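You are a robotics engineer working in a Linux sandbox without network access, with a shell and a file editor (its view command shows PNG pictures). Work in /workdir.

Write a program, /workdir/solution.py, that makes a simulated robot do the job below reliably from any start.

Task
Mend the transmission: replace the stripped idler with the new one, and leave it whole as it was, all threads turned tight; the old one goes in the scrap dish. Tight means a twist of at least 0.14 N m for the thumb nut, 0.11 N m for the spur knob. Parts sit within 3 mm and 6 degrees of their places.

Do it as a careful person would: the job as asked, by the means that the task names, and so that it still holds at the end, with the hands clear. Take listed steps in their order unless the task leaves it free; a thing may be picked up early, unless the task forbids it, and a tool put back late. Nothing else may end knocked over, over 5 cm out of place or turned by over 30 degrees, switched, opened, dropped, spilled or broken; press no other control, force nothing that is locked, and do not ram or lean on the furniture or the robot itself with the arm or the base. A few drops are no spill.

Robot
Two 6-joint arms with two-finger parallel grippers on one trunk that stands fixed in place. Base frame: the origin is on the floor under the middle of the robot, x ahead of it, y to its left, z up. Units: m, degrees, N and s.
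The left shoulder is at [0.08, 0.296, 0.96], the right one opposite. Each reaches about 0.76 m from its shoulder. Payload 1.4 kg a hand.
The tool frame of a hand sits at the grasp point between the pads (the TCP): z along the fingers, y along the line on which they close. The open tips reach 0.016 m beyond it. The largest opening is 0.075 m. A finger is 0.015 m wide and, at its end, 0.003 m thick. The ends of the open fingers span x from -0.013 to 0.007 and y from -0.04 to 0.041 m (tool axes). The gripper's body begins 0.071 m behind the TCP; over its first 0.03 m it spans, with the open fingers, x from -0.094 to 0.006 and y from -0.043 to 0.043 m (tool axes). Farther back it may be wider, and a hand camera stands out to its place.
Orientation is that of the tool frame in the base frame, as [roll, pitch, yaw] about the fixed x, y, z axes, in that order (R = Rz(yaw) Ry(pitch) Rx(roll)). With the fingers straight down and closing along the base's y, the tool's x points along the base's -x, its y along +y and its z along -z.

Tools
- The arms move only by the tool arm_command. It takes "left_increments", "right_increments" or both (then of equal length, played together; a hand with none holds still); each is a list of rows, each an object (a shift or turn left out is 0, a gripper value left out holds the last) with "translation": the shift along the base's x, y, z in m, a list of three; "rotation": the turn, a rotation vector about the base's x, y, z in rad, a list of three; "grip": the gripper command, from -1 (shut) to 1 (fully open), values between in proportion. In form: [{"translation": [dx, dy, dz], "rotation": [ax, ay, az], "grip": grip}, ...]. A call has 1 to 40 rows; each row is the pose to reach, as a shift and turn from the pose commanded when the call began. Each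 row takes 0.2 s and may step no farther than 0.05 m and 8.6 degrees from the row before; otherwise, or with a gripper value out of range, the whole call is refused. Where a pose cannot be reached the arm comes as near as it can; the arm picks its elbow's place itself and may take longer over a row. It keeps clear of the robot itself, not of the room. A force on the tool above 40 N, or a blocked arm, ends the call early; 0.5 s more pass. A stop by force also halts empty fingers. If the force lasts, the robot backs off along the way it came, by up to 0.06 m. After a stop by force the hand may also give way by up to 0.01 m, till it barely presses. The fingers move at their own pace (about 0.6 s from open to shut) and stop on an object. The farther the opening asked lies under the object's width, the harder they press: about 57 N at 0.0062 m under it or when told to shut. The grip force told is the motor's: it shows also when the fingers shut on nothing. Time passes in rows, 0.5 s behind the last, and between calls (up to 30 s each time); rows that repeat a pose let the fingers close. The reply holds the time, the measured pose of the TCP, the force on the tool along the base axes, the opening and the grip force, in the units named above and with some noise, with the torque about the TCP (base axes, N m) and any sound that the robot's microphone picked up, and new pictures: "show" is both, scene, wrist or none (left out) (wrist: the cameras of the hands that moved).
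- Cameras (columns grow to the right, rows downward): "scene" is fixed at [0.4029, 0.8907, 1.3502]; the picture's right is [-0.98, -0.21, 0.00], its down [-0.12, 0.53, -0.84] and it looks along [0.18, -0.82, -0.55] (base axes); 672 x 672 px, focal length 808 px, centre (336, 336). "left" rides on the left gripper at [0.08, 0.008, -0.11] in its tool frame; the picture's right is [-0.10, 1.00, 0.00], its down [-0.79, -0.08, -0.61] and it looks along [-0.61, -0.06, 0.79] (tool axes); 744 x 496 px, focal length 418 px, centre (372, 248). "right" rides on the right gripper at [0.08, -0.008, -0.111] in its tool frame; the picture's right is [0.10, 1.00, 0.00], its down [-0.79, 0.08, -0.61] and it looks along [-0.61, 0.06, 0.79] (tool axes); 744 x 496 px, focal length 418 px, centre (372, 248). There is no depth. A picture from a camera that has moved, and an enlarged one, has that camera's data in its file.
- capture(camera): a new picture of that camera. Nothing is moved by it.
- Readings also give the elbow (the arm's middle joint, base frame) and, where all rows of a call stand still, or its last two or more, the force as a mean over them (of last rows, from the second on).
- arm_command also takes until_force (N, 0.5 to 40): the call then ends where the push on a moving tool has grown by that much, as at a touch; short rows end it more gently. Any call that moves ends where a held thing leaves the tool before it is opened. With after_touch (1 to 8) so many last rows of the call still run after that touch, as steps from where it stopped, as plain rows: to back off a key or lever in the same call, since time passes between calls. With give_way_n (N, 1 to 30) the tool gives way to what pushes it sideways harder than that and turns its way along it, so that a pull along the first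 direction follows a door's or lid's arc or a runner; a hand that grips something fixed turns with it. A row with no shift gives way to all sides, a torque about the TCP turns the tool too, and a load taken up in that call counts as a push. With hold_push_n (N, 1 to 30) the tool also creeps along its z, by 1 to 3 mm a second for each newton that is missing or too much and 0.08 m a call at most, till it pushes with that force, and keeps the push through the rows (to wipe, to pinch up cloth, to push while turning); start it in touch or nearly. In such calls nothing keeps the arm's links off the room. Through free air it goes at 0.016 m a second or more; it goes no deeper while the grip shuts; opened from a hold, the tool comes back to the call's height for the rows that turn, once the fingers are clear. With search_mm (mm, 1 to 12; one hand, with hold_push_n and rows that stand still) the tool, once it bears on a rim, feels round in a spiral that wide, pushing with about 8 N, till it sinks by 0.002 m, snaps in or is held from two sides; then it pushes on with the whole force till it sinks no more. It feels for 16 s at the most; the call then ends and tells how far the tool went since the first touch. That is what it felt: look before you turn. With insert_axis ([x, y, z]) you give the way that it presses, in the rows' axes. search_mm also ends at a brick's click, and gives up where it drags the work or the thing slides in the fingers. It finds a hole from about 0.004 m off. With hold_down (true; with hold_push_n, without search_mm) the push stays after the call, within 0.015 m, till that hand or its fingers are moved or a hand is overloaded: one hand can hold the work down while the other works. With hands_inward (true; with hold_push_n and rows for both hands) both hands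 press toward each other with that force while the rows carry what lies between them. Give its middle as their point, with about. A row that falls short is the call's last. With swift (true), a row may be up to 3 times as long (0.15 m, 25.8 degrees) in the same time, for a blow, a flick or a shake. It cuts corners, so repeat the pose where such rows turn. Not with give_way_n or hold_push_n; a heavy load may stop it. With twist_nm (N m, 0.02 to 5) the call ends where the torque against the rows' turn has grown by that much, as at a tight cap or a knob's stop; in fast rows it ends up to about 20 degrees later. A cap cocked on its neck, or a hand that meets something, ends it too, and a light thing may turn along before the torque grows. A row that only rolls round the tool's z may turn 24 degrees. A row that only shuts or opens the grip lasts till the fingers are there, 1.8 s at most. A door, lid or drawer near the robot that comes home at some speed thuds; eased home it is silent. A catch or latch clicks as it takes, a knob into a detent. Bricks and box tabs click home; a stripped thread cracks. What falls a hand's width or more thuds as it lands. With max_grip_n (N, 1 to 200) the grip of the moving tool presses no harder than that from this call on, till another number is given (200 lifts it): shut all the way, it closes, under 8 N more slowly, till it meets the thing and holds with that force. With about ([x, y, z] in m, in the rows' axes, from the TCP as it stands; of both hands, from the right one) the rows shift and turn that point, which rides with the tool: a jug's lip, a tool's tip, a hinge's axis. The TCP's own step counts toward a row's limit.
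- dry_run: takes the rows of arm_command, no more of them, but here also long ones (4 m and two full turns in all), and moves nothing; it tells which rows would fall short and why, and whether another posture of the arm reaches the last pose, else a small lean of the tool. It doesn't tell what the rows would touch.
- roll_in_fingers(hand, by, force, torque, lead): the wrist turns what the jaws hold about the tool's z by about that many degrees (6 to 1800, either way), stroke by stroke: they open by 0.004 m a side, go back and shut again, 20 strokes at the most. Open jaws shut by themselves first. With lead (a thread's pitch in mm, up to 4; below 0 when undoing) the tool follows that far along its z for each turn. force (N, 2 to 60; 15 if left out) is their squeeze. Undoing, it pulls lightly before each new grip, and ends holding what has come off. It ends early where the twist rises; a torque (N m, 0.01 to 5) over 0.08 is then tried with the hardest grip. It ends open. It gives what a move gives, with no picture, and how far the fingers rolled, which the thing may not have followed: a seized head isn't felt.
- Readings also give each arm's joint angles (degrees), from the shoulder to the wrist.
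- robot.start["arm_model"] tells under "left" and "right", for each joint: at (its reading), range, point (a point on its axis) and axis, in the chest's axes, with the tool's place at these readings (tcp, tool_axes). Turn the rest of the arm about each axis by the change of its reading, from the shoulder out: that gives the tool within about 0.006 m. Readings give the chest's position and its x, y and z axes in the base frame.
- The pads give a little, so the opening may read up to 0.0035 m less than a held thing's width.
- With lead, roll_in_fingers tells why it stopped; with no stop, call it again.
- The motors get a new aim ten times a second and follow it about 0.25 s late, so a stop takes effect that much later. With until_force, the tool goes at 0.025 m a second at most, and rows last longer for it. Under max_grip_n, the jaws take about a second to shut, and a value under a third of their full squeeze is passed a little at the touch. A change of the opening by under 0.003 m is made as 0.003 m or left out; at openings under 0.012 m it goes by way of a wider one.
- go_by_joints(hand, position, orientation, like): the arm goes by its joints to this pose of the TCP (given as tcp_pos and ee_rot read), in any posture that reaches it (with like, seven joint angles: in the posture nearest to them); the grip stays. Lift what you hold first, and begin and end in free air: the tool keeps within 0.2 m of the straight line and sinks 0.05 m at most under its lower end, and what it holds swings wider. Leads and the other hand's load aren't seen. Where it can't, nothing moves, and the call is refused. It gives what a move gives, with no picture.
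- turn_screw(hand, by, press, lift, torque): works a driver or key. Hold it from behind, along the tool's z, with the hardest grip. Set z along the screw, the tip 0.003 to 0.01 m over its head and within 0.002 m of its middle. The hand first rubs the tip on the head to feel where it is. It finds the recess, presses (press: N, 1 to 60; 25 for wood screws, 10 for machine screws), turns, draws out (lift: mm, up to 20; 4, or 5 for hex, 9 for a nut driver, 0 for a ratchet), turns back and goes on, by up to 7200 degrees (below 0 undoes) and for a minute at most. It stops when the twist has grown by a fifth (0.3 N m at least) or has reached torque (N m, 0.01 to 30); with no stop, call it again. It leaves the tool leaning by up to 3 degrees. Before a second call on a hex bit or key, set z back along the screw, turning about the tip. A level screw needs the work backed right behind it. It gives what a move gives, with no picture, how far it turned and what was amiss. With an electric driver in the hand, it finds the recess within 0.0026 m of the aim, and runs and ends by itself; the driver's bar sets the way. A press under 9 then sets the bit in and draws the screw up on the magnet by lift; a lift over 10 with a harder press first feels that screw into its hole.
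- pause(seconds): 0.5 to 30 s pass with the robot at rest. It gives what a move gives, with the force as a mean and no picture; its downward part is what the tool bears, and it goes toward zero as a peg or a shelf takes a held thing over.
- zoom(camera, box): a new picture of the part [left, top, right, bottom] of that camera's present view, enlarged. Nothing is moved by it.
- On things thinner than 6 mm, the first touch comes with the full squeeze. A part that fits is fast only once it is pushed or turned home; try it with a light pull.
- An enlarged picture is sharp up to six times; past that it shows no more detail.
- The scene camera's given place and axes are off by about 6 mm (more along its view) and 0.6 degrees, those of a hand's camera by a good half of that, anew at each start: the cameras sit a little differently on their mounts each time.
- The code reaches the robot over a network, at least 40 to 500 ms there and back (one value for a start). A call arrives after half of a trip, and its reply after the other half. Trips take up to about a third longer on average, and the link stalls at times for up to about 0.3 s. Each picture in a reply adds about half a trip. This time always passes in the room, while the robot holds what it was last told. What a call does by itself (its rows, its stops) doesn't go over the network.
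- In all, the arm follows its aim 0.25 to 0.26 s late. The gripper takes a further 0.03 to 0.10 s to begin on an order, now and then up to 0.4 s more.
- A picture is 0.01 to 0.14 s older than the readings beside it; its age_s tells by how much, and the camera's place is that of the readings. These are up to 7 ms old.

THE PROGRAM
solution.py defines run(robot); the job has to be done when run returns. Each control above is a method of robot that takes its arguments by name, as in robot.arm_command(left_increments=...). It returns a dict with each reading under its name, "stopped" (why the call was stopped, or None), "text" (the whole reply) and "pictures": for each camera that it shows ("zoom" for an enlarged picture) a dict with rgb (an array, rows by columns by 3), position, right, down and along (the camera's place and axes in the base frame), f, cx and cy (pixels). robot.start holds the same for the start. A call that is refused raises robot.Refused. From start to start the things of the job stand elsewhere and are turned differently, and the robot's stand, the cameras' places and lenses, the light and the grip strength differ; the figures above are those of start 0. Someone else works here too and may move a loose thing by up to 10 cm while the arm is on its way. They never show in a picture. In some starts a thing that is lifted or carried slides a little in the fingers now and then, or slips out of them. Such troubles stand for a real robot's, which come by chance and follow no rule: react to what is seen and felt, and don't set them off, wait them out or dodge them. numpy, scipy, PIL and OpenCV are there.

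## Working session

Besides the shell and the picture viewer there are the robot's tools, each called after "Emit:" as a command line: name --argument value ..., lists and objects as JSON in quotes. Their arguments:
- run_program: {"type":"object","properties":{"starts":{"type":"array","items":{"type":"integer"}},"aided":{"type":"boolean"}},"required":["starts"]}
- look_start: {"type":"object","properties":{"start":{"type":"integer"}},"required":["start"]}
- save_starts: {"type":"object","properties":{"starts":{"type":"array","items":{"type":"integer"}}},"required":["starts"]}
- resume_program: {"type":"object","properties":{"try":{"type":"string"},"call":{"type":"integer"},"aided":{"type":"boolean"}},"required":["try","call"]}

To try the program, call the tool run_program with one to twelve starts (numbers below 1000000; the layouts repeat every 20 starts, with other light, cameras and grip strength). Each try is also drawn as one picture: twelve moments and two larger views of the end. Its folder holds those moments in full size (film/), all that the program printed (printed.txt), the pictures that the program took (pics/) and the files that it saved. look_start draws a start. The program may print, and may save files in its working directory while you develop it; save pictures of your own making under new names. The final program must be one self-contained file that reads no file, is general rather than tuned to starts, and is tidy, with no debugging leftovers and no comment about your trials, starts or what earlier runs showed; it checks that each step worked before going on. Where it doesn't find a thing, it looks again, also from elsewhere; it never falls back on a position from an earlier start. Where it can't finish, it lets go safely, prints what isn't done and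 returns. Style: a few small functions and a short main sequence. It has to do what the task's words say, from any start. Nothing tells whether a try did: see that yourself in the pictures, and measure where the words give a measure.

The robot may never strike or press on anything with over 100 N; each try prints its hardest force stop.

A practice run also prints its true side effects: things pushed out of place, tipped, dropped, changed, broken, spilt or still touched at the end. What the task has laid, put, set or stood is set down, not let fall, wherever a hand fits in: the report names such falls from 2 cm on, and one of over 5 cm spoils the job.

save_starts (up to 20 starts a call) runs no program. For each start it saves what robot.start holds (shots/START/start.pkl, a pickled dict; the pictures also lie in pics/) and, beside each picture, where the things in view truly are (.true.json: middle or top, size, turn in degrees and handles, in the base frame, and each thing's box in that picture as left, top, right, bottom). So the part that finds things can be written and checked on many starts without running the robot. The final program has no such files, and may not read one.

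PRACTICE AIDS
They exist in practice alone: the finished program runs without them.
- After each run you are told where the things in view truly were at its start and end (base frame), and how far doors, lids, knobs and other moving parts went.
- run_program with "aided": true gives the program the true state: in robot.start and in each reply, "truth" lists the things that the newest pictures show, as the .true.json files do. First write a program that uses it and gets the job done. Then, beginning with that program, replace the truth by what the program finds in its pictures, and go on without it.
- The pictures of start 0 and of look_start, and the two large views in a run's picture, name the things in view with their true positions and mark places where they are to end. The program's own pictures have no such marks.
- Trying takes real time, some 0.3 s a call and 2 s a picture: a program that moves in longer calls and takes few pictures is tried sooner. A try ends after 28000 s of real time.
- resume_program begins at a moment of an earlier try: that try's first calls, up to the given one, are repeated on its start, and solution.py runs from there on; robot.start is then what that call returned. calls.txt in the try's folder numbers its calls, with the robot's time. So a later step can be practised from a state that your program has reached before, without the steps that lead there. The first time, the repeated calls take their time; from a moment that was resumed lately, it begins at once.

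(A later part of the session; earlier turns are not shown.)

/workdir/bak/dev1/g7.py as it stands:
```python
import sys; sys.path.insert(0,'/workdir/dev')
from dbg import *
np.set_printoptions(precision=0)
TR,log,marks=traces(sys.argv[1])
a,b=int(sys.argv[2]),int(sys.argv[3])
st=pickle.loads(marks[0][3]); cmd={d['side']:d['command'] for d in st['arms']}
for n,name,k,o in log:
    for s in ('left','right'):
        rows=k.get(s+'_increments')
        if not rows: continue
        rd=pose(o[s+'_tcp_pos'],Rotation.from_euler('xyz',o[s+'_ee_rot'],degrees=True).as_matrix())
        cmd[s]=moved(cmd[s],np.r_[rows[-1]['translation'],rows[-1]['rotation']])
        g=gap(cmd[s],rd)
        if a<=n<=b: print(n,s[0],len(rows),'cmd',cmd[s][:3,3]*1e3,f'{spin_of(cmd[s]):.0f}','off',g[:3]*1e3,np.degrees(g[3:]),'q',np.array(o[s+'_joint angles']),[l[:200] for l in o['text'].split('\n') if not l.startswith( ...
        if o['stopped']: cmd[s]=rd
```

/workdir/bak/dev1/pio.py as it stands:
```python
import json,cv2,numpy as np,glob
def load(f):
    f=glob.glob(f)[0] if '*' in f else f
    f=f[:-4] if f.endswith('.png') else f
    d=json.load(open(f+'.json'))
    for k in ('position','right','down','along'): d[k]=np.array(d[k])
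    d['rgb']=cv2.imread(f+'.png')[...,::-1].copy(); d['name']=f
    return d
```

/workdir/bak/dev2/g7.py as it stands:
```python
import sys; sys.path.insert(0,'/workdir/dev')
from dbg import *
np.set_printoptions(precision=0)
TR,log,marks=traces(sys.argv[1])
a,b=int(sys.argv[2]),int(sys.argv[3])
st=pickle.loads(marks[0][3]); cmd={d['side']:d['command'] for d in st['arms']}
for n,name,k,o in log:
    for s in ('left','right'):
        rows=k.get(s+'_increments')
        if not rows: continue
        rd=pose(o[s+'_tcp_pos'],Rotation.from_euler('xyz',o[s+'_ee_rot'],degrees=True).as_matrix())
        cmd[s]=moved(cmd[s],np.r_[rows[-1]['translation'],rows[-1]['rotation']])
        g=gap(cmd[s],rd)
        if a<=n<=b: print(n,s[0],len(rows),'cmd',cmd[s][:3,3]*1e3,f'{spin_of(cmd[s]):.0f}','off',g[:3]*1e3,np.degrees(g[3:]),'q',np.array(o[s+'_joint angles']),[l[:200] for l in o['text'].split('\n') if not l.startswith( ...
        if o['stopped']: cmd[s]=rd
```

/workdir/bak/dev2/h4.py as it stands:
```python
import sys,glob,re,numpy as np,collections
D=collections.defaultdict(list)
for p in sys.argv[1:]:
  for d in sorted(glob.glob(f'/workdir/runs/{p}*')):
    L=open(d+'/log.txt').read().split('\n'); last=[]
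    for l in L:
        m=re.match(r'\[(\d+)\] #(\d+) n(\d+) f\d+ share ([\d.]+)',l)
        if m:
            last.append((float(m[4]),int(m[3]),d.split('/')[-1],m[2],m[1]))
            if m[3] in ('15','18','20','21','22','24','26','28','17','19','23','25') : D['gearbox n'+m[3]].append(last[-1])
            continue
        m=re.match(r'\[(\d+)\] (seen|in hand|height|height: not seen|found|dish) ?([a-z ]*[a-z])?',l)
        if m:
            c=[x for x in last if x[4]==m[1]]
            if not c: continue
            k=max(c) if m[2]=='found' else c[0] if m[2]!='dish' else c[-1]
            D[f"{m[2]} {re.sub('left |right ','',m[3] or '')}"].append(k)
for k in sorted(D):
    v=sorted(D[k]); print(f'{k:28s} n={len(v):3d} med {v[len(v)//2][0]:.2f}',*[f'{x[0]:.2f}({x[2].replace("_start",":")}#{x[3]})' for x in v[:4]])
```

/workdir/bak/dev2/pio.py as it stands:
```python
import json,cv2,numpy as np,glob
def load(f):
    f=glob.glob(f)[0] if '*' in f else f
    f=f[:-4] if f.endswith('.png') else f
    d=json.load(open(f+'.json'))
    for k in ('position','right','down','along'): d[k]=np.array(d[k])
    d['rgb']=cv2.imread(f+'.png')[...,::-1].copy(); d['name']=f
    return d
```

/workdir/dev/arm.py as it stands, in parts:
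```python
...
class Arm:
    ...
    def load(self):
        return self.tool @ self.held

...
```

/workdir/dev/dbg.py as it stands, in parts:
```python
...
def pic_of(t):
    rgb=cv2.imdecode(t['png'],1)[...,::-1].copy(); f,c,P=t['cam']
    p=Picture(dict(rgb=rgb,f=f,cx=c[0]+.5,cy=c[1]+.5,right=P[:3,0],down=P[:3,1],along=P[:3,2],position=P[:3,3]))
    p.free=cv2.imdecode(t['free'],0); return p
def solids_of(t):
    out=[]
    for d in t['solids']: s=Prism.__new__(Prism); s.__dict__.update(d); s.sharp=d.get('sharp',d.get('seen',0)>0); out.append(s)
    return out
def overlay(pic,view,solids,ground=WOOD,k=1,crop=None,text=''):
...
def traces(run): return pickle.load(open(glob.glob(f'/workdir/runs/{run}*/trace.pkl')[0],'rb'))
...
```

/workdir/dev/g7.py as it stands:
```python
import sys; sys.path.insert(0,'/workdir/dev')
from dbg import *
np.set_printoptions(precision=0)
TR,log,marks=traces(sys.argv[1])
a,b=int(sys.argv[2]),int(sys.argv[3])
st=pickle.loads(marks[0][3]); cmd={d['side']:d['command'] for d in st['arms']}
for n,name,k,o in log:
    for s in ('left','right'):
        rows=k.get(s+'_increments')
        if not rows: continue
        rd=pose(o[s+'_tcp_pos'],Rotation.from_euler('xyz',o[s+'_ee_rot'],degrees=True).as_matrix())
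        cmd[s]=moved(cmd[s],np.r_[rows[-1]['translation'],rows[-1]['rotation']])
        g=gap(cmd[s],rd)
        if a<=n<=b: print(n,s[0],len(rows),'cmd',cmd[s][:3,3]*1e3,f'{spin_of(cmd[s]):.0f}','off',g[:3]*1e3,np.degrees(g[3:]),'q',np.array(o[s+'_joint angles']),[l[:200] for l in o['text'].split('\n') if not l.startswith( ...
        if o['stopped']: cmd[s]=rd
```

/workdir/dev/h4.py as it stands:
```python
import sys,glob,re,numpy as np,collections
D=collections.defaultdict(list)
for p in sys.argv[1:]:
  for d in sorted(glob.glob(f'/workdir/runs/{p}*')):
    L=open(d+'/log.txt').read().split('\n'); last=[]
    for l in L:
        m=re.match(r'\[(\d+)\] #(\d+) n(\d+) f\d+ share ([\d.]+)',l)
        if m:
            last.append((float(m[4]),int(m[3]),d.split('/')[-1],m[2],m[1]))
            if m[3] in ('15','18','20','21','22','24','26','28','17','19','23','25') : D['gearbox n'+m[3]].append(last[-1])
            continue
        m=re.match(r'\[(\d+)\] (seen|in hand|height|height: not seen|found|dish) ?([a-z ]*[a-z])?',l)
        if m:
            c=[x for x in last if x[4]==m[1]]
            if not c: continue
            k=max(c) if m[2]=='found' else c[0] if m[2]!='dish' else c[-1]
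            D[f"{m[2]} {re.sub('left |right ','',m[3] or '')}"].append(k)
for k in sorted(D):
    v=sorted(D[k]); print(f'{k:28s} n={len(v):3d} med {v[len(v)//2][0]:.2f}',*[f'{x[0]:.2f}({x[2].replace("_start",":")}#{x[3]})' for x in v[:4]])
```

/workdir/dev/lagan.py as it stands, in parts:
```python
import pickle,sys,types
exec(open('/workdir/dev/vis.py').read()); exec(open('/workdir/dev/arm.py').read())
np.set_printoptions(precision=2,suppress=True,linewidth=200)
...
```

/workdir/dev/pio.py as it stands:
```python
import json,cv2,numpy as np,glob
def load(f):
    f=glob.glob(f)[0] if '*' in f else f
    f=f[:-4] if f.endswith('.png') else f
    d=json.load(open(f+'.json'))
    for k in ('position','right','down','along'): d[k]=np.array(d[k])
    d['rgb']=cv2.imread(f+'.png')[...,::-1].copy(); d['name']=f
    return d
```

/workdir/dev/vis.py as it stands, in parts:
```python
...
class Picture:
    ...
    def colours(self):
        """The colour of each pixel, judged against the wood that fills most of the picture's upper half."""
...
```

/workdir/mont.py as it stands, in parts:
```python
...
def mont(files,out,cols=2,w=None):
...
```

```bash
cd /workdir && grep -n -B10 -A6 "MISHAP the left" runs/028_start41/log.txt | cut -c1-330; python3 dev/g7.py 028_start41 312 316 | cut -c1-420
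```

```text
127-[296] in hand right thumb nut [ 0.   0.1  0.6 -0.3 -0.6 -0. ] err [0.6 0.5 1.4] yaw -32.0 tilt 1
128-[304] down right thumb nut [-102.7  -10.5    1.8] [14.5 10.8  7.8  2.3  1.3  1.2  1.2] | l t648 pads [-102.7  -10.7   13.7] lag [ 2.1 -0.6  5.8] -0.0 F [-0.7  1.1 -1.4] Tz 0.01 w 18.7 sq 53.4
129-[306] == step 8
130-[306] take hold cover 20 [-90]
131-[308] #31 n20 f418 share 0.99 d [1.5 1.8 0.4] [0.1 0.  0.1]
132-   truth transmission cover [ 0.  0. 35.] -90.0 0;
133-[309] #32 n2 f434 share 0.78 d [ 0.1 -0.6  0.4] [ 0.3  0.  -0. ]
134-[309] height cover 0.9 [ 0.1 -0.5  0.4]
135-[313] grip cover | l t659 pads [-0.1 -0.6 39.1] lag [-0.5 -1.2  3.7] 0.1 F [-1.4  1.2 -0.1] Tz 0.05 w 54.5 sq 52.1
136-[314] STOPPED stopped in row 7 (left hand): the held thing left the tool; the commanded pose is now the measured one
137:[314] MISHAP the left arm stopped in row 7 (left hand): the held thing left the tool; the commanded pose is now the measured one | l t661 pads [-2.7  1.9 68.8] lag [0. 0. 0.] -0.0 F [ 0.5  0.4 -0.4] Tz 0.02 w 0.0 sq 41.1
138-   truth top gear [ 0. 30. 40.] -93.0 0; idler [-124.  -62.    9.] -134.0 0; transmission cover [ 0.  0. 35.] -90.0 0; spur gear [-105.  110.    7.] -45.0 0; thumb nut [-151.   34.    7.] -61.0 0; thumb nut [-103.  -10.    7.] -33.0 0; spur knob [-104.   48.    7.] -15.0 0; leaflet [302.  13. 133.] -74.0 0; scrap dish [  32.
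139-[321] #33 n18 f418 share 0.71 d [-0.7 -0.5  0.2] [ 0.1  0.1 -0.1]
140-[323] #34 n18 f418 share 0.67 d [ 0.   1.7 -0.3] [-0.   0.2  0.2]
141-[325] #35 n18 f418 share 0.83 d [-2.4 -1.3 -0.9] [-0.  -0.  -0.2]
142-[325] #36 n2 f418 share 0.07 d [20.6 -1.   0.9] [-0.   0.2 -0. ]
143-[327] #37 n18 f418 share 0.69 d [4.8 1.7 0.4] [-0.  -0.1  0.3]
312 l 3 cmd [413. 112. 782.] -90 off [-0. -1.  3.] [ 0. -0.  0.] q [ 26.  39.   0.  98.  38.  72. -62.] ["left joints allow a turn about the tool's z of: [50.0, -190.0]"]
313 l 1 cmd [413. 112. 782.] -90 off [-1. -1.  4.] [ 0. -0.  0.] q [ 26.  39.   0.  98.  38.  72. -62.] ["left joints allow a turn about the tool's z of: [50.0, -190.0]"]
314 l 12 cmd [413. 112. 851.] -90 off [ -3.   1. -36.] [ 0.  0. -0.] q [ 26.  35.   0.  96.  44.  72. -63.] ["left joints allow a turn about the tool's z of: [50.0, -190.0]", 'stopped in row 7 (left hand): the held thing left the tool; the commanded pose is now the measured one']
```

```bash
cd /workdir && sed -n '/^\[74\]/,/^\[125\]/p' runs/028_start52/log.txt | cut -c1-300; python3 dev/g7.py 028_start52 80 84 | cut -c1-420; grep -B12 -m1 "no room" runs/028_start52/log.txt | cut -c1-200
```

```text
[74] grip spur knob | l t193 pads [ 0.1 30.1 77. ] lag [0.2 0.1 0.7] -0.2 F [-2.4 -0.1 -0.8] Tz 0.02 w 22.7 sq 48.9
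[77] grip spur knob | l t203 pads [ 0.4 29.5 77.9] lag [ 0.4 -0.5  1.3] -0.0 F [-0.5 -0.6  0.2] Tz 0.01 w 22.2 sq 49.0
[79] pull 1.4 | l t208 pads [ 0.5 33.2 79.4] lag [  0.4   3.1 -11.3] -0.1 F [ 3.1 -0.2 -7. ] Tz -0.04 w 22.2 sq 47.5
[81] grip spur knob | l t215 pads [ 0.4 29.6 77.3] lag [ 0.4 -0.4  0.3] -0.0 F [-1.8  0.   0.8] Tz 0.02 w 22.7 sq 48.7
[82] STOPPED stopped in row 12 (left hand): the held thing left the tool; the commanded pose is now the measured one
[82] MISHAP the left arm stopped in row 12 (left hand): the held thing left the tool; the commanded pose is now the measured one | l t218 pads [24.5 30.7 83.7] lag [0. 0. 0.] 0.0 F [ 0.2  0.4 -0.8] Tz 0.01 w 0.0 sq 42.9
   truth idler [-163. -119.    9.] -60.0 0; transmission cover [ 0.  0. 35.] -90.0 0; spur gear [ 0. 30. 56.] -90.0 0; thumb nut [ 0. 70. 53.] -90.0 0; thumb nut [  0. -70.  53.] -90.0 0; spur knob [ 0. 30. 76.] -94.0 0; scrap dish [ -21. -261.   12.] -88.0 0; leaflet [325. -54. 133.] -91.0 0;
[87] take hold spur knob 20 [-90, -75, -60, -45, -30, -15, 0, 15, 30, 45]
[89] #17 n28 f418 share 0.81 d [0.8 0.2 0.6] [-0.1 -0.2  0.1]
   truth spur knob [ 0. 30. 76.] -94.0 0;
[90] #18 n2 f1779 share 0.98 d [-0.   0.5  0.7] [-0.2 -0.1  0. ]
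[90] height spur knob 6.2 [0.  0.5 6.7]
[95] grip spur knob | l t232 pads [-0.2 30.1 75. ] lag [ 0.6  0.7 -0. ] 0.1 F [-2.1 -0.6 -0.5] Tz 0.01 w 22.7 sq 48.2
[97] pull 12.7 | l t237 pads [ 1.4 32.  88. ] lag [ 1.4  2.  -3.2] -0.6 F [ 0.1  0.7 -1.7] Tz -0.06 w 22.5 sq 46.0
[98] pull 25.1 | l t238 pads [ -1.4  31.9 100.4] lag [-1.3  1.8 -2.8] -0.2 F [ 0.2 -0.2 -4. ] Tz -0.08 w 22.5 sq 46.1
[99] == holding spur knob
[101] #19 n26 f418 share 0.95 d [-0.7  2.6 -0.5] [0.2 0.  0.2]
[101] park spur knob [-105.   50.    0.] -45.0 53.9
[102] #20 n2 f1526 share 0.80 d [-1.3  1.1 -0.1] [ 0.1 -0.5  0.1]
[102] in hand spur knob [-1.2  1.1 -0.1  0.1 -0.5  0.1] err [0.4 0.6 1.1] yaw -176.0 tilt 1
[106] STOPPED stopped in row 1 (left hand): the force on the tool passed its limit at 40 N (the readings are from after the stop); the commanded pose is now the measured one
[106] MISHAP the left arm stopped in row 1 (left hand): the force on the tool passed its limit at 40 N (the readings are from after the stop); the commanded pose is now the measured one | l t248 pads [-103.    48.5    8.6] lag [0. 0. 0.] 0.0 F [ 0.  -0.5  1.3] Tz -0.02 w 22.5 sq 46.0
   truth idler [-163. -119.    9.] -60.0 0; transmission cover [ 0.  0. 35.] -90.0 0; spur gear [ 0. 30. 56.] -90.0 0; thumb nut [ 0. 70. 53.] -90.0 0; thumb nut [  0. -70.  53.] -90.0 0; spur knob [-103.   49.    9.] -176.0 1; scrap dish [ -21. -261.   12.] -88.0 0; leaflet [325. -54. 133.] -91.0 0
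[110] == holding spur knob
[112] #21 n26 f418 share 0.94 d [-0.1 -1.   0.3] [-0.  -0.1 -0.1]
[112] park spur knob [-105.   50.    0.] -45.0 53.0
[113] #22 n2 f1504 share 0.84 d [-0.5  0.5  0.5] [0.3 0.3 0.1]
[113] in hand spur knob [-0.5  0.5  0.5  0.3  0.3  0.1] err [0.1 0.7 1.2] yaw -175.0 tilt 1
[119] down spur knob [-104.6   50.3    2.6] [12.4  8.4  4.2  2.5  2. ] | l t262 pads [-103.    48.7    8.1] lag [0.4 0.3 3. ] 0.1 F [-1.8 -0.3  7.1] Tz -0.02 w 22.5 sq 46.0
[121] == step 5
[121] take hold spur gear 20 [-60]
[123] #23 n26 f418 share 0.88 d [ 0.6 -1.  -0.2] [ 0.  -0.2 -0.1]
   truth top gear [ 0. 30. 40.] -90.0 0; spur gear [ 0. 30. 56.] -90.0 0;
[124] #24 n48 f1193 share 0.91 d [0.2 0.2 0.3] [-0.4  0.1  0.6]
[124] #25 n2 f1193 share 0.72 d [-0.  0. -0.] [0.1 0.2 0.3]
[124] height spur gear 0.2 [0.2 0.1 0.3]
[129] grip spur gear | l t274 pads [ 0.3 29.7 62.2] lag [0.9 0.3 8.4] 0.1 F [-0.6  0.7  6.2] Tz 0.01 w 16.3 sq 40.6
[130] == holding spur gear
[132] #26 n24 f418 share 0.99 d [-1.   1.5  0.1] [-0.1 -0.1  0.1]
[132] park spur gear [-105.  -10.    0.] -45.0 48.7
[133] #27 n48 f1043 share 0.94 d [ 0.3 -0.3 -0.6] [ 0.4 -0.4 -0.2]
[133] #28 n2 f1043 share 0.99 d [-0. -0.  0.] [-0.3 -0.1  0.4]
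[133] in hand spur gear [ 0.3 -0.3 -0.6  0.4 -0.4 -1.2] err [ 1.1 -0.6  0.3] yaw -75.0 tilt 1
[141] down spur gear [-104.    -9.3   -0.7] [13.7  9.2  5.2  1.5 -0.7 -1.2 -2. ] | l t287 pads [-104.    -9.3   13.1] lag [1.  0.7 5.3] 0.2 F [-1.3  0.2  7.6] Tz 0.06 w 16.3 sq 40.2
[143] == step 6
[143] take hold left thumb nut 20 [-90, -75, -60, -45, -30, -15, 0, 15, 30, 45]
[145] #29 n24 f418 share 0.89 d [1.4 0.5 0.4] [-0.4 -0.   0.2]
   truth thumb nut [ 0. 70. 53.] -90.0 0; thumb nut [  0. -70.  53.] -90.0 0;
[146] #30 n2 f1996 share 0.88 d [0.1 0.5 0.7] [-0.2  0.2  0. ]
[146] height left thumb nut 0.2 [0.1 0.4 0.7]
[151] grip left thumb nut | l t299 pads [-0.1 69.6 56.6] lag [-0.   0.4  1.7] -0.1 F [-2.4  0.4  0.6] Tz -0.05 w 18.7 sq 48.6
[154] grip left thumb nut | l t309 pads [ 0.1 70.5 57.6] lag [0.  0.5 0.7] 0.1 F [ 0.9 -0.1  1.7] Tz -0.01 w 18.5 sq 48.0
[157] grip left thumb nut | l t320 pads [ 0.  70.3 58.2] lag [0.  0.3 1. ] 0.1 F [0.9 0.1 0.6] Tz 0.02 w 18.7 sq 49.0
[160] grip left thumb nut | l t330 pads [-0.1 69.8 58.7] lag [-0.1 -0.2  1.1] 0.0 F [ 0.4 -0.4  1.1] Tz 0.00 w 18.5 sq 48.0
[163] grip left thumb nut | l t340 pads [-0.  69.8 58.8] lag [-0.  -0.2  0.8] 0.2 F [1.1 0.4 0.9] Tz 0.02 w 18.7 sq 48.8
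[166] grip left thumb nut | l t351 pads [-0.2 70.1 58.8] lag [-0.3  0.   0.4] -0.1 F [0.4 0.1 0.2] Tz -0.03 w 18.5 sq 49.1
[169] grip left thumb nut | l t361 pads [ 0.1 70.2 59.9] lag [0.1 0.2 1.2] 0.1 F [-0.8  0.  -0.1] Tz 0.00 w 18.7 sq 47.2
[172] grip left thumb nut | l t372 pads [ 0.3 70.  59.6] lag [ 0.3 -0.   0.5] 0.2 F [ 0.6 -0.1  0.5] Tz -0.02 w 18.5 sq 51.6
[175] grip left thumb nut | l t382 pads [ 0.2 70.3 60.3] lag [0.2 0.2 0.8] -0.1 F [-0.3  0.6  0.8] Tz -0.01 w 18.7 sq 48.6
[178] grip left thumb nut | l t393 pads [ 0.1 70.6 61.1] lag [0.  0.6 1.3] 0.0 F [ 0.9 -0.8  0.4] Tz -0.01 w 18.7 sq 48.6
[181] grip left thumb nut | l t403 pads [ 0.4 70.6 61.4] lag [0.4 0.6 1.2] 0.2 F [ 1.6 -1.3  1.1] Tz 0.01 w 18.7 sq 47.8
[184] grip left thumb nut | l t413 pads [-0.6 70.5 61.5] lag [-0.6  0.5  1. ] 0.2 F [-5.9 -1.2  0.3] Tz -0.02 w 18.7 sq 50.9
[187] grip left thumb nut | l t424 pads [ 0.1 69.7 62.3] lag [ 0.1 -0.3  1.3] -0.0 F [ 0.2 -0.1  0.7] Tz -0.01 w 18.5 sq 44.7
[190] grip left thumb nut | l t434 pads [ 0.1 70.3 62.9] lag [0.1 0.3 1.5] 0.3 F [ 5.  -0.9 -0.4] Tz 0.02 w 18.7 sq 50.1
[193] grip left thumb nut | l t445 pads [ 0.  70.7 62.5] lag [-0.   0.7  0.8] 0.0 F [ 0.4 -0.7  1.6] Tz 0.01 w 18.5 sq 48.5
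[196] grip left thumb nut | l t456 pads [ 0.1 69.9 63.4] lag [ 0.1 -0.2  1.3] 0.1 F [-0.6 -0.3  0.1] Tz -0.01 w 18.7 sq 49.4
[199] grip left thumb nut | l t466 pads [-0.2 70.6 63.7] lag [-0.3  0.5  1.2] 0.1 F [-2.  -0.3  0.1] Tz 0.02 w 18.5 sq 47.7
[201] pull 10.0 | l t471 pads [-1.7 70.8 73.5] lag [-1.6  0.8 -2.9] 0.0 F [-0.5 -0.2 -2.6] Tz -0.01 w 18.5 sq 48.0
[202] pull 21.6 | l t472 pads [-1.  70.4 85.1] lag [-0.9  0.4 -3.4] -0.1 F [-0.5 -0.3 -1.4] Tz 0.00 w 18.5 sq 47.7
[203] == holding left thumb nut
[205] #31 n22 f418 share 0.97 d [-1.   1.3 -2. ] [ 0.4  0.3 -0.4]
[205] park left thumb nut [-90.  95.   0.] 45.0 35.0
[206] #32 n2 f1740 share 1.00 d [-0.2 -0.3  0.5] [ 0.  -0.1  0.1]
[206] in hand left thumb nut [-0.2 -0.3  0.5  0.  -0.1  0.1] err [ 0.2 -1.1  1.7] yaw 32.0 tilt 1
[214] down left thumb nut [-90.3  95.1   0.8] [13.4  9.9  5.6  1.8  0.7  0.3 -0.8] | l t483 pads [-90.5  95.   12. ] lag [-0.3  0.1  6.1] -0.1 F [-2.6 -0.5 10.1] Tz -0.02 w 18.5 sq 48.0
[216] == step 7
[216] take hold right thumb nut 20 [-90, -75, -60, -45, -30, -15, 0, 15, 30, 45]
[218] #33 n22 f418 share 0.89 d [-2.3 -4.3  1.1] [-0.2  0.1  0. ]
   truth thumb nut [-90.  94.   7.] 31.0 0; thumb nut [  0. -70.  53.] -90.0 0;
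[219] #34 n2 f2049 share 0.86 d [-0.1  0.5  0.6] [-0.4  0.1  0. ]
[219] height right thumb nut 0.1 [-0.1  0.5  0.6]
[225] grip right thumb nut | l t498 pads [  0.1 -71.   56.2] lag [1.  0.4 2. ] 0.1 F [1.5 0.4 0.6] Tz -0.05 w 18.7 sq 50.6
[228] grip right thumb nut | l t508 pads [  0.4 -70.6  59.4] lag [ 0.3 -0.6  2.5] -0.1 F [ 1.7 -1.2  1.8] Tz -0.06 w 18.5 sq 44.5
[231] grip right thumb nut | l t519 pads [  0.6 -70.1  58.9] lag [ 0.5 -0.1  1.6] 0.1 F [ 2.1 -1.7 -0.4] Tz 0.01 w 18.7 sq 49.7
[234] grip right thumb nut | l t529 pads [ -0.1 -71.9  59.7] lag [-0.1 -1.9  2.1] -0.2 F [ 5.3 -1.   0.5] Tz -0.09 w 18.5 sq 48.0
[237] grip right thumb nut | l t540 pads [  0.5 -70.3  59.9] lag [ 0.4 -0.3  1.9] 0.1 F [-0.6 -0.3  1.6] Tz -0.01 w 19.0 sq 48.6
[240] grip right thumb nut | l t550 pads [  0.8 -70.   60.2] lag [0.7 0.  1.8] 0.1 F [ 0.1 -0.4 -0.2] Tz 0.02 w 18.5 sq 47.9
[243] grip right thumb nut | l t560 pads [  0.6 -70.2  60.3] lag [ 0.5 -0.2  1.5] 0.2 F [-0.9 -0.4  0.2] Tz 0.02 w 19.0 sq 48.8
[246] grip right thumb nut | l t571 pads [  0.5 -70.   60.8] lag [0.5 0.  1.6] -0.0 F [-1.2  0.1 -0.5] Tz -0.01 w 18.5 sq 49.0
[249] grip right thumb nut | l t582 pads [  0.7 -70.4  61.4] lag [ 0.7 -0.4  1.9] -0.0 F [0.2 0.3 0.6] Tz 0.02 w 18.7 sq 48.5
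[252] grip right thumb nut | l t592 pads [  0.4 -69.8  61.6] lag [0.4 0.2 1.7] 0.0 F [-2.4  0.3  0. ] Tz 0.03 w 18.5 sq 48.9
[255] grip right thumb nut | l t602 pads [  0.8 -70.6  62.7] lag [ 0.8 -0.6  2.5] 0.2 F [ 1.  -0.3  0.4] Tz -0.03 w 18.7 sq 47.5
[259] grip right thumb nut | l t614 pads [  0.4 -69.7  61.7] lag [0.2 0.5 2.4] -0.1 F [-2.   0.6  1.2] Tz -0.01 w 18.2 sq 49.2
[263] grip right thumb nut | l t625 pads [  0.7 -70.3  61.7] lag [ 0.4 -0.6  1.9] -0.0 F [-0.5 -0.5  0.7] Tz -0.03 w 19.0 sq 48.3
[266] grip right thumb nut | l t636 pads [  0.6 -70.2  63.3] lag [ 0.6 -0.1  1.9] -0.0 F [-2.   0.1  0.7] Tz 0.04 w 18.5 sq 51.0
[269] grip right thumb nut | l t646 pads [  0.6 -70.4  63.7] lag [ 0.6 -0.4  2. ] -0.2 F [-3.3  0.6  0.8] Tz 0.01 w 18.7 sq 46.3
[272] grip right thumb nut | l t656 pads [  0.6 -70.6  64.5] lag [ 0.6 -0.5  2.3] 0.1 F [ 1.  -0.2  1.7] Tz -0.04 w 18.5 sq 44.2
[275] grip right thumb nut | l t667 pads [  0.4 -70.7  65.1] lag [ 0.3 -0.7  2.6] 0.0 F [ 1.  -0.2  1.1] Tz 0.00 w 18.7 sq 48.3
[277] pull 7.1 | l t672 pads [ -1.4 -66.2  72.2] lag [-1.4  3.7 -4.4] 0.1 F [ 0.3  0.3 -1.1] Tz -0.03 w 18.7 sq 48.1
[278] pull 20.8 | l t673 pads [ -0.2 -66.5  85.8] lag [-0.2  3.4 -2.7] 0.1 F [-0.1  0.2 -1.6] Tz 0.01 w 18.7 sq 47.9
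[279] == holding right thumb nut
[281] #35 n20 f418 share 0.99 d [-1.8  1.4 -0.3] [-0.1 -0.1  0.2]
[281] park right thumb nut [-150.   35.    0.] -75.0 36.3
[282] #36 n2 f1730 share 0.91 d [-0.4  1.  -0.4] [-0.7 -0.3  0.1]
[282] in hand right thumb nut [-0.3  0.9 -0.4 -0.7 -0.3  0.1] err [ 0.3 -0.7  1. ] yaw -75.0 tilt 1
[289] down right thumb nut [-149.8   34.6    0.7] [14.1  9.7  5.6  1.9  0.3 -0.4] | l t686 pads [-149.3   32.9   14.3] lag [ 0.1 -0.3  4.2] 0.1 F [-2.2  1.5  6.9] Tz -0.04 w 18.7 sq 48.4
[291] == step 8
[291] take hold cover 20 [-90]
[293] #37 n20 f418 share 0.99 d [ 1.8  0.9 -0.4] [-0.1  0.   0.2]
   truth transmission cover [ 0.  0. 35.] -90.0 0;
[294] #38 n2 f418 share 0.91 d [0.  0.1 0.2] [-0.1  0.1  0. ]
[294] height cover 0.1 [0.  0.  0.2]
[299] grip cover | l t697 pads [-0.6 -0.3 38.4] lag [ 0.  -0.4  2.6] -0.0 F [ 0.7 -0.5  1.2] Tz -0.02 w 54.5 sq 49.1
[300] == holding cover
[302] park cover [-105.  215.    0.] 45.0 48.0
[304] park cover [-105.  275.    0.] 45.0 48.9
[304] MISHAP no room was found for the cover | l t706 pads [-105.6  274.8   75. ] lag [-0.8 -0.5  1.6] -0.1 F [-0.1  0.7  1.7] Tz 0.00 w 54.5 sq 49.2
   truth top gear [ 0. 30. 40.] -90.0 0; output gear [  0. -29.  31.] -90.0 0; idler [-163. -119.    9.] -60.0 0; transmission cover [-108.  273.   70.] 45.0 1; spur gear [-105.  -13.    7.] -74.0 0; thumb nut [-90.  94.   7.] 31.0 0; thumb nut [-150.   35.    7.] -75.0 0; spur knob [-102.   49.    
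[308] == holding cover
[308] MISHAP no room was found for the cover | l t710 pads [-106.9  273.6  102.5] lag [-2.  -1.5 -2.4] -0.1 F [-0.1 -0.4 -1.1] Tz 0.00 w 54.5 sq 48.7
   truth top gear [ 0. 30. 40.] -90.0 0; output gear [  0. -29.  31.] -90.0 0; idler [-163. -119.    9.] -60.0 0; transmission cover [-110.  273.   97.] 45.0 1; spur gear [-105.  -13.    7.] -74.0 0; thumb nut [-90.  94.   7.] 31.0 0; thumb nut [-150.   35.    7.] -75.0 0; spur knob [-102.   49.    
[312] == holding cover
[312] MISHAP no room was found for the cover | l t713 pads [-106.9  273.6  102.6] lag [-2.  -1.5 -2.3] -0.1 F [ 0.7 -0.6 -1.8] Tz 0.02 w 54.5 sq 49.4
   truth top gear [ 0. 30. 40.] -90.0 0; output gear [  0. -29.  31.] -90.0 0; idler [-163. -119.    9.] -60.0 0; transmission cover [-110.  273.   97.] 45.0 1; spur gear [-105.  -13.    7.] -74.0 0; thumb nut [-90.  94.   7.] 31.0 0; thumb nut [-150.   35.    7.] -75.0 0; spur knob [-102.   49.    
Traceback (most recent call last):
  File "solution.py", line 1269, in run
    try: _run(s)
         ~~~~^^^
  File "solution.py", line 1200, in run
    attempt(bench, step, *things)
    ~~~~~~~^^^^^^^^^^^^^^^^^^^^^^
  File "solution.py", line 1186, in attempt
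    raise Mishap('gave up')
<run_path>.Mishap: gave up
FAILED at step 8
80 l 20 cmd [408. 233. 831.] -86 off [ 0. -0.  0.] [ 0. -0.  0.] q [  8.  20.   0. 115.  36.  70. -77.] ["left joints allow a turn about the tool's z of: [40.0, -200.0]"]
81 l 1 cmd [408. 233. 831.] -86 off [ 0. -0.  0.] [ 0. -0. -0.] q [  8.  21.   0. 115.  36.  70. -78.] ["left joints allow a turn about the tool's z of: [40.0, -200.0]"]
82 l 17 cmd [409. 222. 832.] 48 off [20.  4. 10.] [  6.  -6. -40.] q [ 12.  15.   0. 124.  12.  96.  18.] ["left joints allow a turn about the tool's z of: [140.0, -100.0]", 'stopped in row 12 (left hand): the held thing left the tool; the commanded pose is now the measured one']
[282] in hand right thumb nut [-0.3  0.9 -0.4 -0.7 -0.3  0.1] err [ 0.3 -0.7  1. ] yaw -75.0 tilt 1
[289] down right thumb nut [-149.8   34.6    0.7] [14.1  9.7  5.6  1.9  0.3 -0.4] | l t686 pads [-149.3   32.9   14.3] lag [ 0.1 -0.3  4.2] 0.1 F [-2.2  1.5  6.9] Tz -0.04 w 18.7 sq 48.4
[291] == step 8
[291] take hold cover 20 [-90]
[293] #37 n20 f418 share 0.99 d [ 1.8  0.9 -0.4] [-0.1  0.   0.2]
   truth transmission cover [ 0.  0. 35.] -90.0 0;
[294] #38 n2 f418 share 0.91 d [0.  0.1 0.2] [-0.1  0.1  0. ]
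[294] height cover 0.1 [0.  0.  0.2]
[299] grip cover | l t697 pads [-0.6 -0.3 38.4] lag [ 0.  -0.4  2.6] -0.0 F [ 0.7 -0.5  1.2] Tz -0.02 w 54.5 sq 49.1
[300] == holding cover
[302] park cover [-105.  215.    0.] 45.0 48.0
[304] park cover [-105.  275.    0.] 45.0 48.9
[304] MISHAP no room was found for the cover | l t706 pads [-105.6  274.8   75. ] lag [-0.8 -0.5  1.6] -0.1 F [-0.1  0.7  1.7] Tz 0.00 w 54.5 sq 49.2
```

```bash
cd /workdir && python3 - <<'E'
import sys; sys.path.insert(0,'dev')
from dbg import *
TR,log,marks=traces('028_start52')
for n,name,k,o in log:
    if 102<=n<=107 or 113<=n<=119: print(n,name,o.get('left_tcp_pos'),o.get('left_wrist_force'),o.get('left_grasp_force'), len(k.get('left_increments',[])))
for r in ('028_start41','028_start40','028_start52','028_start43','028_start47'):
    log=traces(r)[1]
    f=[o['left_grasp_force'] for n,name,k,o in log if 'left_grasp_force' in o and o['left_grasp_force']>20]
    print(r,np.percentile(f,[0,10,50,90,100]))
E
ls runs/028_start52/pics | tail -12
```

```text
102 zoom None None None 0
103 arm_command [0.3022, 0.2504, 0.7738] [2.6, 0.0, -2.4] 45.9 4
104 arm_command [0.3033, 0.2503, 0.7697] [2.8, -0.7, -2.1] 45.6 1
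105 arm_command [0.303, 0.2501, 0.7663] [-0.2, -0.3, 1.4] 46.5 1
106 arm_command [0.3033, 0.2502, 0.7635] [0.0, -0.5, 1.3] 46.0 1
107 capture None None None 0
113 zoom None None None 0
114 arm_command [0.3033, 0.2492, 0.7732] [0.4, 0.3, 1.8] 45.7 4
115 arm_command [0.3034, 0.2495, 0.7691] [0.2, 0.6, 1.3] 46.2 1
116 arm_command [0.3032, 0.25, 0.7649] [0.2, 0.2, 0.6] 46.5 1
117 arm_command [0.3033, 0.2498, 0.7632] [-5.0, 1.1, 7.9] 46.1 1
118 arm_command [0.3031, 0.2493, 0.7627] [-3.4, 1.9, 12.9] 46.0 1
119 arm_command [0.3032, 0.2497, 0.7633] [-1.8, -0.3, 7.1] 46.0 1
028_start41 [41.1  52.7  53.   53.32 53.7 ]
028_start40 [43.2 44.2 44.7 45.2 57.1]
028_start52 [40.2  44.56 48.   49.6  51.6 ]
028_start43 [49.  49.6 50.  50.4 51.2]
028_start47 [53.1 53.7 54.  54.4 54.8]
352_left.json
352_left.png
353_scene.json
353_scene.png
356_left.json
356_left.png
357_scene.json
357_scene.png
360_left.json
360_left.png
361_scene.json
361_scene.png
```

```bash
cd /workdir && ls runs/028_start52/pics | grep png | tail -12 | tr '\n' ' '; python3 - <<'E'
import sys; sys.path.insert(0,'dev')
from dbg import *
import re
fs=sorted(glob.glob('runs/028_start52/pics/*_left.png'))[-5:-3]
PAL=np.array([(90,140,190),(128,128,128),(0,0,0),(0,0,255),(255,0,0),(255,255,255),(0,0,0),(0,200,200)],np.uint8)
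ims=[]
for f in fs:
    im=cv2.imread(f); j=json.load(open(f[:-3]+'json'))
    p=Picture(dict(rgb=im[...,::-1].copy(),f=418,cx=372,cy=248,right=X,down=Y,along=Z,position=(0,0,0)))
    ims+=[im,PAL[p.colours()]]
mont(ims,'/tmp/m1.png',2,744)
E
```

```text
327_left.png 328_zoom.png 339_left.png 340_zoom.png 348_left.png 351_left.png 352_left.png 353_scene.png 356_left.png 357_scene.png 360_left.png 361_scene.png 
```

View /tmp/m1.png

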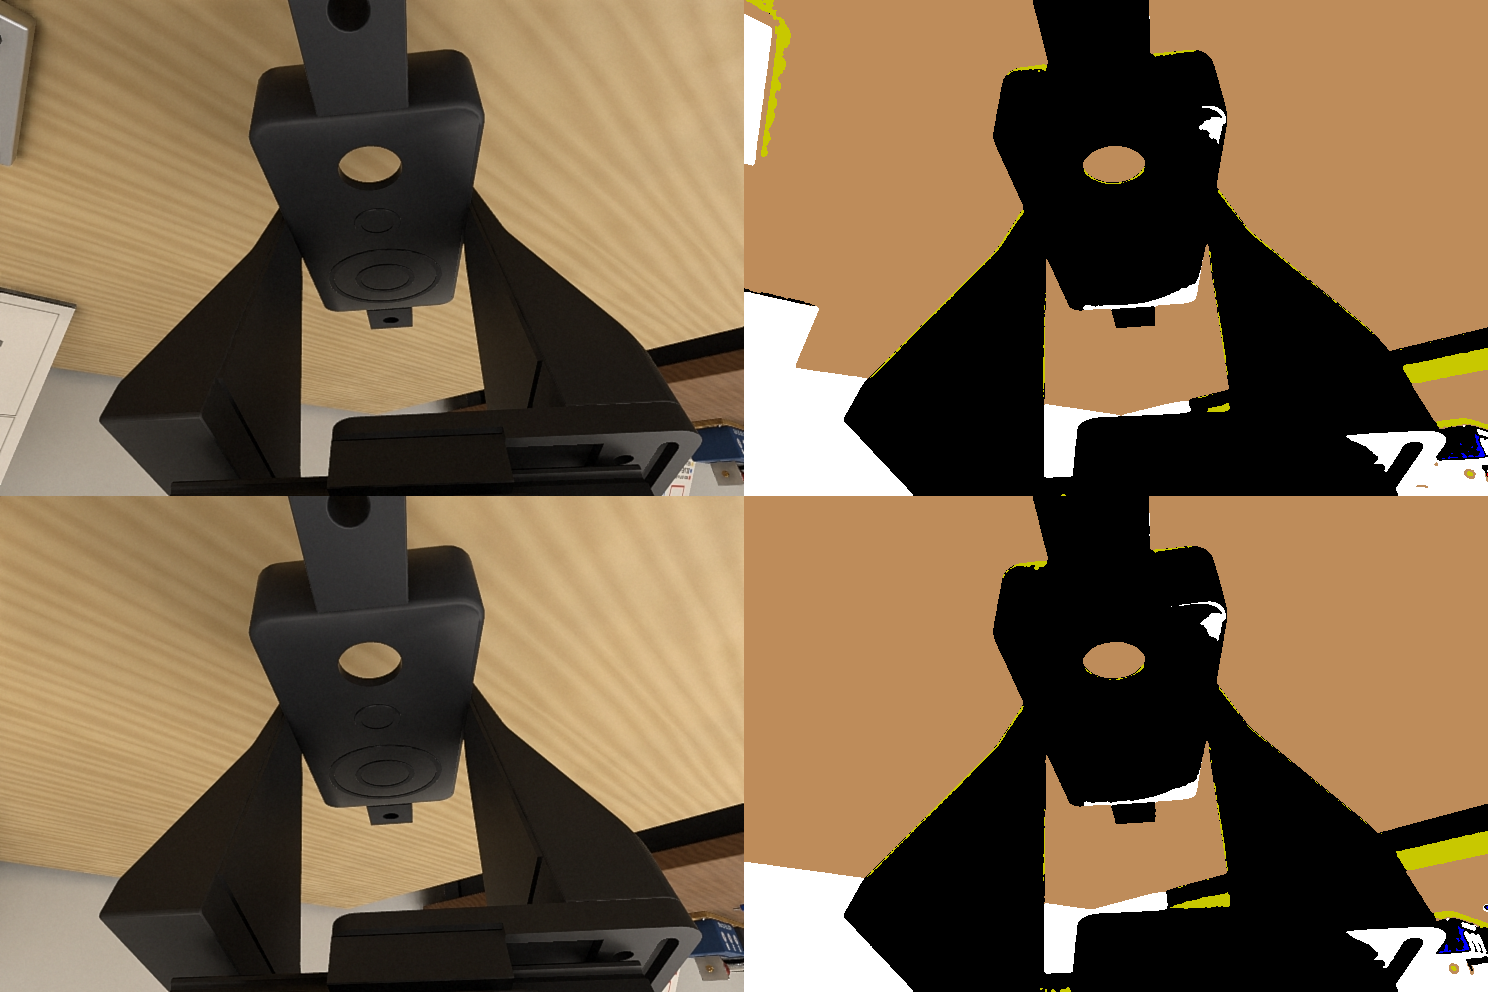

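```bash
cd /workdir && python3 dev/h4.py 028 | grep -v gearbox; grep -h " pull " runs/02[568]*/log.txt | awk '{print $3}' | sort -n | tr '\n' ' '
```

```text
dish                         n=  9 med 0.89 0.76(028:37#39) 0.83(028:36#39) 0.85(028:47#40) 0.86(028:31#42)
found cover                  n=  1 med 0.99 0.99(028:47#52)
found new idler              n= 12 med 0.98 0.93(028:38#8) 0.93(028:43#8) 0.97(028:34#8) 0.97(028:40#8)
found scrap dish             n= 21 med 0.98 0.63(028:34#41) 0.78(028:47#37) 0.80(028:42#38) 0.94(028:43#10)
found spur gear              n=  1 med 0.99 0.99(028:39#87)
found thumb nut              n=  8 med 0.64 0.61(028:40#63) 0.61(028:40#69) 0.64(028:40#47) 0.64(028:40#56)
height                       n=  4 med 0.38 0.15(028:40#30) 0.37(028:36#38) 0.38(028:31#37) 0.39(028:43#36)
height cover                 n= 20 med 0.84 0.74(028:37#52) 0.78(028:41#32) 0.78(028:43#50) 0.79(028:39#56)
height new idler             n=  9 med 0.95 0.90(028:43#46) 0.93(028:38#49) 0.93(028:47#49) 0.94(028:34#58)
height spur gear             n= 21 med 0.90 0.83(028:43#17) 0.85(028:43#94) 0.88(028:36#91) 0.88(028:41#18)
height spur knob             n= 40 med 0.95 0.89(028:31#116) 0.91(028:42#122) 0.92(028:36#104) 0.92(028:42#118)
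height stripped idler        n=  6 med 0.49 0.45(028:37#38) 0.45(028:39#37) 0.45(028:42#40) 0.49(028:38#38)
height thumb nut             n= 78 med 0.98 0.81(028:43#27) 0.84(028:38#28) 0.84(028:41#28) 0.86(028:36#28)
in hand cover                n= 18 med 0.94 0.74(028:39#54) 0.77(028:43#48) 0.88(028:36#50) 0.89(028:42#58)
in hand new idler            n= 10 med 0.88 0.85(028:31#47) 0.85(028:43#42) 0.86(028:38#45) 0.87(028:36#44)
in hand spur gear            n= 21 med 0.93 0.87(028:43#20) 0.88(028:42#25) 0.89(028:36#21) 0.90(028:31#20)
in hand spur knob            n= 22 med 0.84 0.75(028:43#98) 0.77(028:34#108) 0.78(028:36#95) 0.80(028:31#15)
in hand stripped idler       n= 12 med 0.65 0.60(028:31#39) 0.63(028:42#42) 0.65(028:31#43) 0.65(028:34#48)
in hand thumb nut            n= 41 med 0.97 0.82(028:31#25) 0.88(028:34#36) 0.88(028:43#67) 0.89(028:37#31)
seen cover                   n=  9 med 0.99 0.98(028:39#53) 0.99(028:31#59) 0.99(028:34#59) 0.99(028:38#50)
seen new idler               n= 10 med 0.91 0.89(028:39#41) 0.89(028:43#40) 0.90(028:42#47) 0.91(028:31#45)
seen spur gear               n=  9 med 0.93 0.90(028:43#82) 0.91(028:31#92) 0.92(028:36#81) 0.92(028:47#85)
seen spur knob               n=  9 med 0.97 0.91(028:31#105) 0.95(028:36#93) 0.96(028:34#106) 0.96(028:47#99)
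seen stripped idler          n=  3 med 0.68 0.67(028:42#43) 0.68(028:31#40) 0.68(028:34#46)
seen thumb nut               n= 18 med 0.99 0.95(028:39#71) 0.97(028:31#78) 0.97(028:37#67) 0.97(028:47#71)
0.4 0.5 0.5 0.8 0.9 1.0 1.0 1.1 1.2 1.2 1.2 1.4 1.4 2.5 3.4 4.5 4.8 4.8 4.9 5.0 5.1 5.1 5.3 5.4 5.5 5.7 5.7 5.8 5.8 5.9 6.0 6.1 6.1 6.2 6.4 6.4 6.4 6.5 6.6 6.6 6.7 6.7 6.8 6.9 7.0 7.1 7.2 7.3 7.3 7.3 7.4 7.4 7.4 7.5 7.5 7.6 7.6 7.6 7.7 7.7 7.9 8.0 8.0 8.1 8.1 8.1 8.2 8.3 8.3 8.4 8.4 8.5 8.6 8.7 8.7 8.7 8.9 9.0 9.0 9.2 9.2 9.3 9.3 9.7 9.9 9.9 9.9 10.0 10.0 10.1 10.1 10.5 10.5 10.7 11.0 11.1 11.3 12.7 14.3 15.1 15.2 15.5 16.7 17.0 17.3 17.4 17.4 17.5 17.5 17.9 18.0 18.3 18.3 18.3 18.5 18.7 18.8 18.8 18.9 18.9 18.9 19.0 19.1 19.2 19.3 19.4 19.5 19.5 19.6 19.8 19.8 19.9 20.0 20.1 20.1 20.3 20.5 20.5 20.5 20.7 20.7 20.7 20.8 20.9 20.9 20.9 21.0 21.0 21.0 21.0 21.1 21.2 21.2 21.3 21.4 21.4 21.4 21.5 21.6 21.6 21.6 21.7 21.8 21.8 22.0 22.1 22.1 22.1 22.2 22.3 22.3 22.4 22.5 22.8 22.9 23.1 23.2 23.4 23.6 23.7 25.1 
```

```bash
cd /workdir && cat > dev/ed.py <<'E'
def sub(f,old,new):
    s=open(f).read(); assert s.count(old)==1,(f,old,s.count(old)); open(f,'w').write(s.replace(old,new))
def between(f,a,b,new):
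    s=open(f).read(); i=s.index(a); j=s.index(b,i); open(f,'w').write(s[:i]+new+s[j:])
A,J,T,V,M='dev/arm.py','dev/job.py','dev/things.py','dev/vis.py','dev/main0.py'
E
sed -n '/^def set_down/,/^def arc/p' dev/job.py
```

```text
def set_down(arm, place, yaw):
    """Lowers the held part until the surface at this place bears it, and lets go."""
    part = arm.part
    check_grip(arm)
    arm.go(shifted(carrying(arm, place, yaw), 0.012 * Z), speed=0.4)
    heights, push = [arm.load[2, 3] - place[2, 3]], arm.push
    while (len(heights) < 4 or heights[-4] - heights[-1] > 2.5 * MM) and heights[-1] > -0.02 and arm.push < push + 11:
        arm.go(shifted(arm.aim, -4 * MM * Z))
        heights.append(arm.load[2, 3] - place[2, 3])
    arm.go(shifted(arm.aim, 0.6 * (arm.tool - arm.aim)[2, 3] * Z))
    say('down', part.name, arm.load[:3, 3] * 1e3, np.array(heights) * 1e3, arm=arm)  # dev
    if not -0.02 < heights[-1] < 0.012:
        raise Mishap(f'the {part.name} did not come to rest where it should')
    part.place = pose(np.r_[arm.load[:2, 3], place[2, 3]]) @ spin(spin_of(arm.load))
    release(arm)


def park(bench, part, takers):
    """Sets the held part on the table, at a place that a last look shows to be bare."""
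    arm = use(bench, bench.holder(part))
    for _ in range(5):
        cell, yaw = parking(bench, arm, part, takers)
        travel(arm, shifted(carrying(arm, pose(GRID[cell]), yaw), 0.06 * Z))
        scan(bench, arm)
        say('park', part.name, GRID[cell] * 1e3, yaw, room(bench)[cell] * 1e3)  # dev
        if room(bench)[cell] > part.radius + 8 * MM:
            set_down(arm, pose(GRID[cell]), yaw)
            return
    raise Mishap(f'no bare place was found for the {part.name}')


# ---------------------------------------------------------------- taking off

PITCH, THREAD = 1 * MM, 6 * MM
PLAY = 2.5 * MM  # a part that seems no higher than this above its seat is on it


def above_seat(part):
    return part.place[2, 3] - part.seat[2, 3]


def look_at_post(bench, arm, part):
    """Tells whether a fitted part shows on its post, and notes how high it sits."""
    sight(bench, arm)
    truths(part.name[-3:])  # dev
    place = inspect(arm, part, part.place, (2 * MM, 0.02), 5 * MM, GREY)
    if place is None:
        say('height: not seen', part.name)  # dev
        return False
    eye = (arm.tool @ arm.lens)[:3, 3]
    ray, post = apply(place, part.height * Z) - eye, part.seat[:3, 3] - eye
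    height = ray[2] * (post[:2] @ ray[:2]) / (ray[:2] @ ray[:2]) - post[2] - part.height
    say('height', part.name, height * 1e3, (place[:3, 3] - part.seat[:3, 3]) * 1e3)  # dev
    part.place = shifted(part.seat, Z * (height if height > PLAY else 0))
    return True


def take_hold(bench, part, way):
    """Grips a fitted part, ready to turn it left (way 1) or right (-1). Gives the arm and the turn's end yaws."""
    arm, lean = fitters(bench, part)[0]
    use(bench, arm).lean = lean
    yaws = seat_yaws(arm, lean, part)[::way]
    say('take hold', part.name, arm.lean, yaws)  # dev
    travel(arm, hand_at(apply(part.place, part.grasp) + 0.025 * Z, yaws[0], lean), part.opening)
    seen = look_at_post(bench, arm, part)
    close_in(arm, part, hand_at(apply(part.place, part.grasp), yaws[0], lean))
    part.fitted = seen
    grip(arm, part, part.place)
    part.fitted = True
    return arm, yaws[0], yaws[-1]


def arc(point, start, end, lean):
```

```bash
cd /workdir && python3 - <<'E'
import sys; sys.path.insert(0,'dev')
from dbg import *
ims=[]
for r,i in (('028_start36',38),('028_start37',38),('028_start38',38),('028_start40',34),('028_start40',47),('028_start34',41)):
    t=traces(r)[0][i]; ims.append(overlay(pic_of(t),t['view'],solids_of(t),t['ground'],text=f"{r} #{i} {t['share']:.2f}"))
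mont(ims,'/tmp/m1.png',3,620)
E
```

```text
(no output)
```

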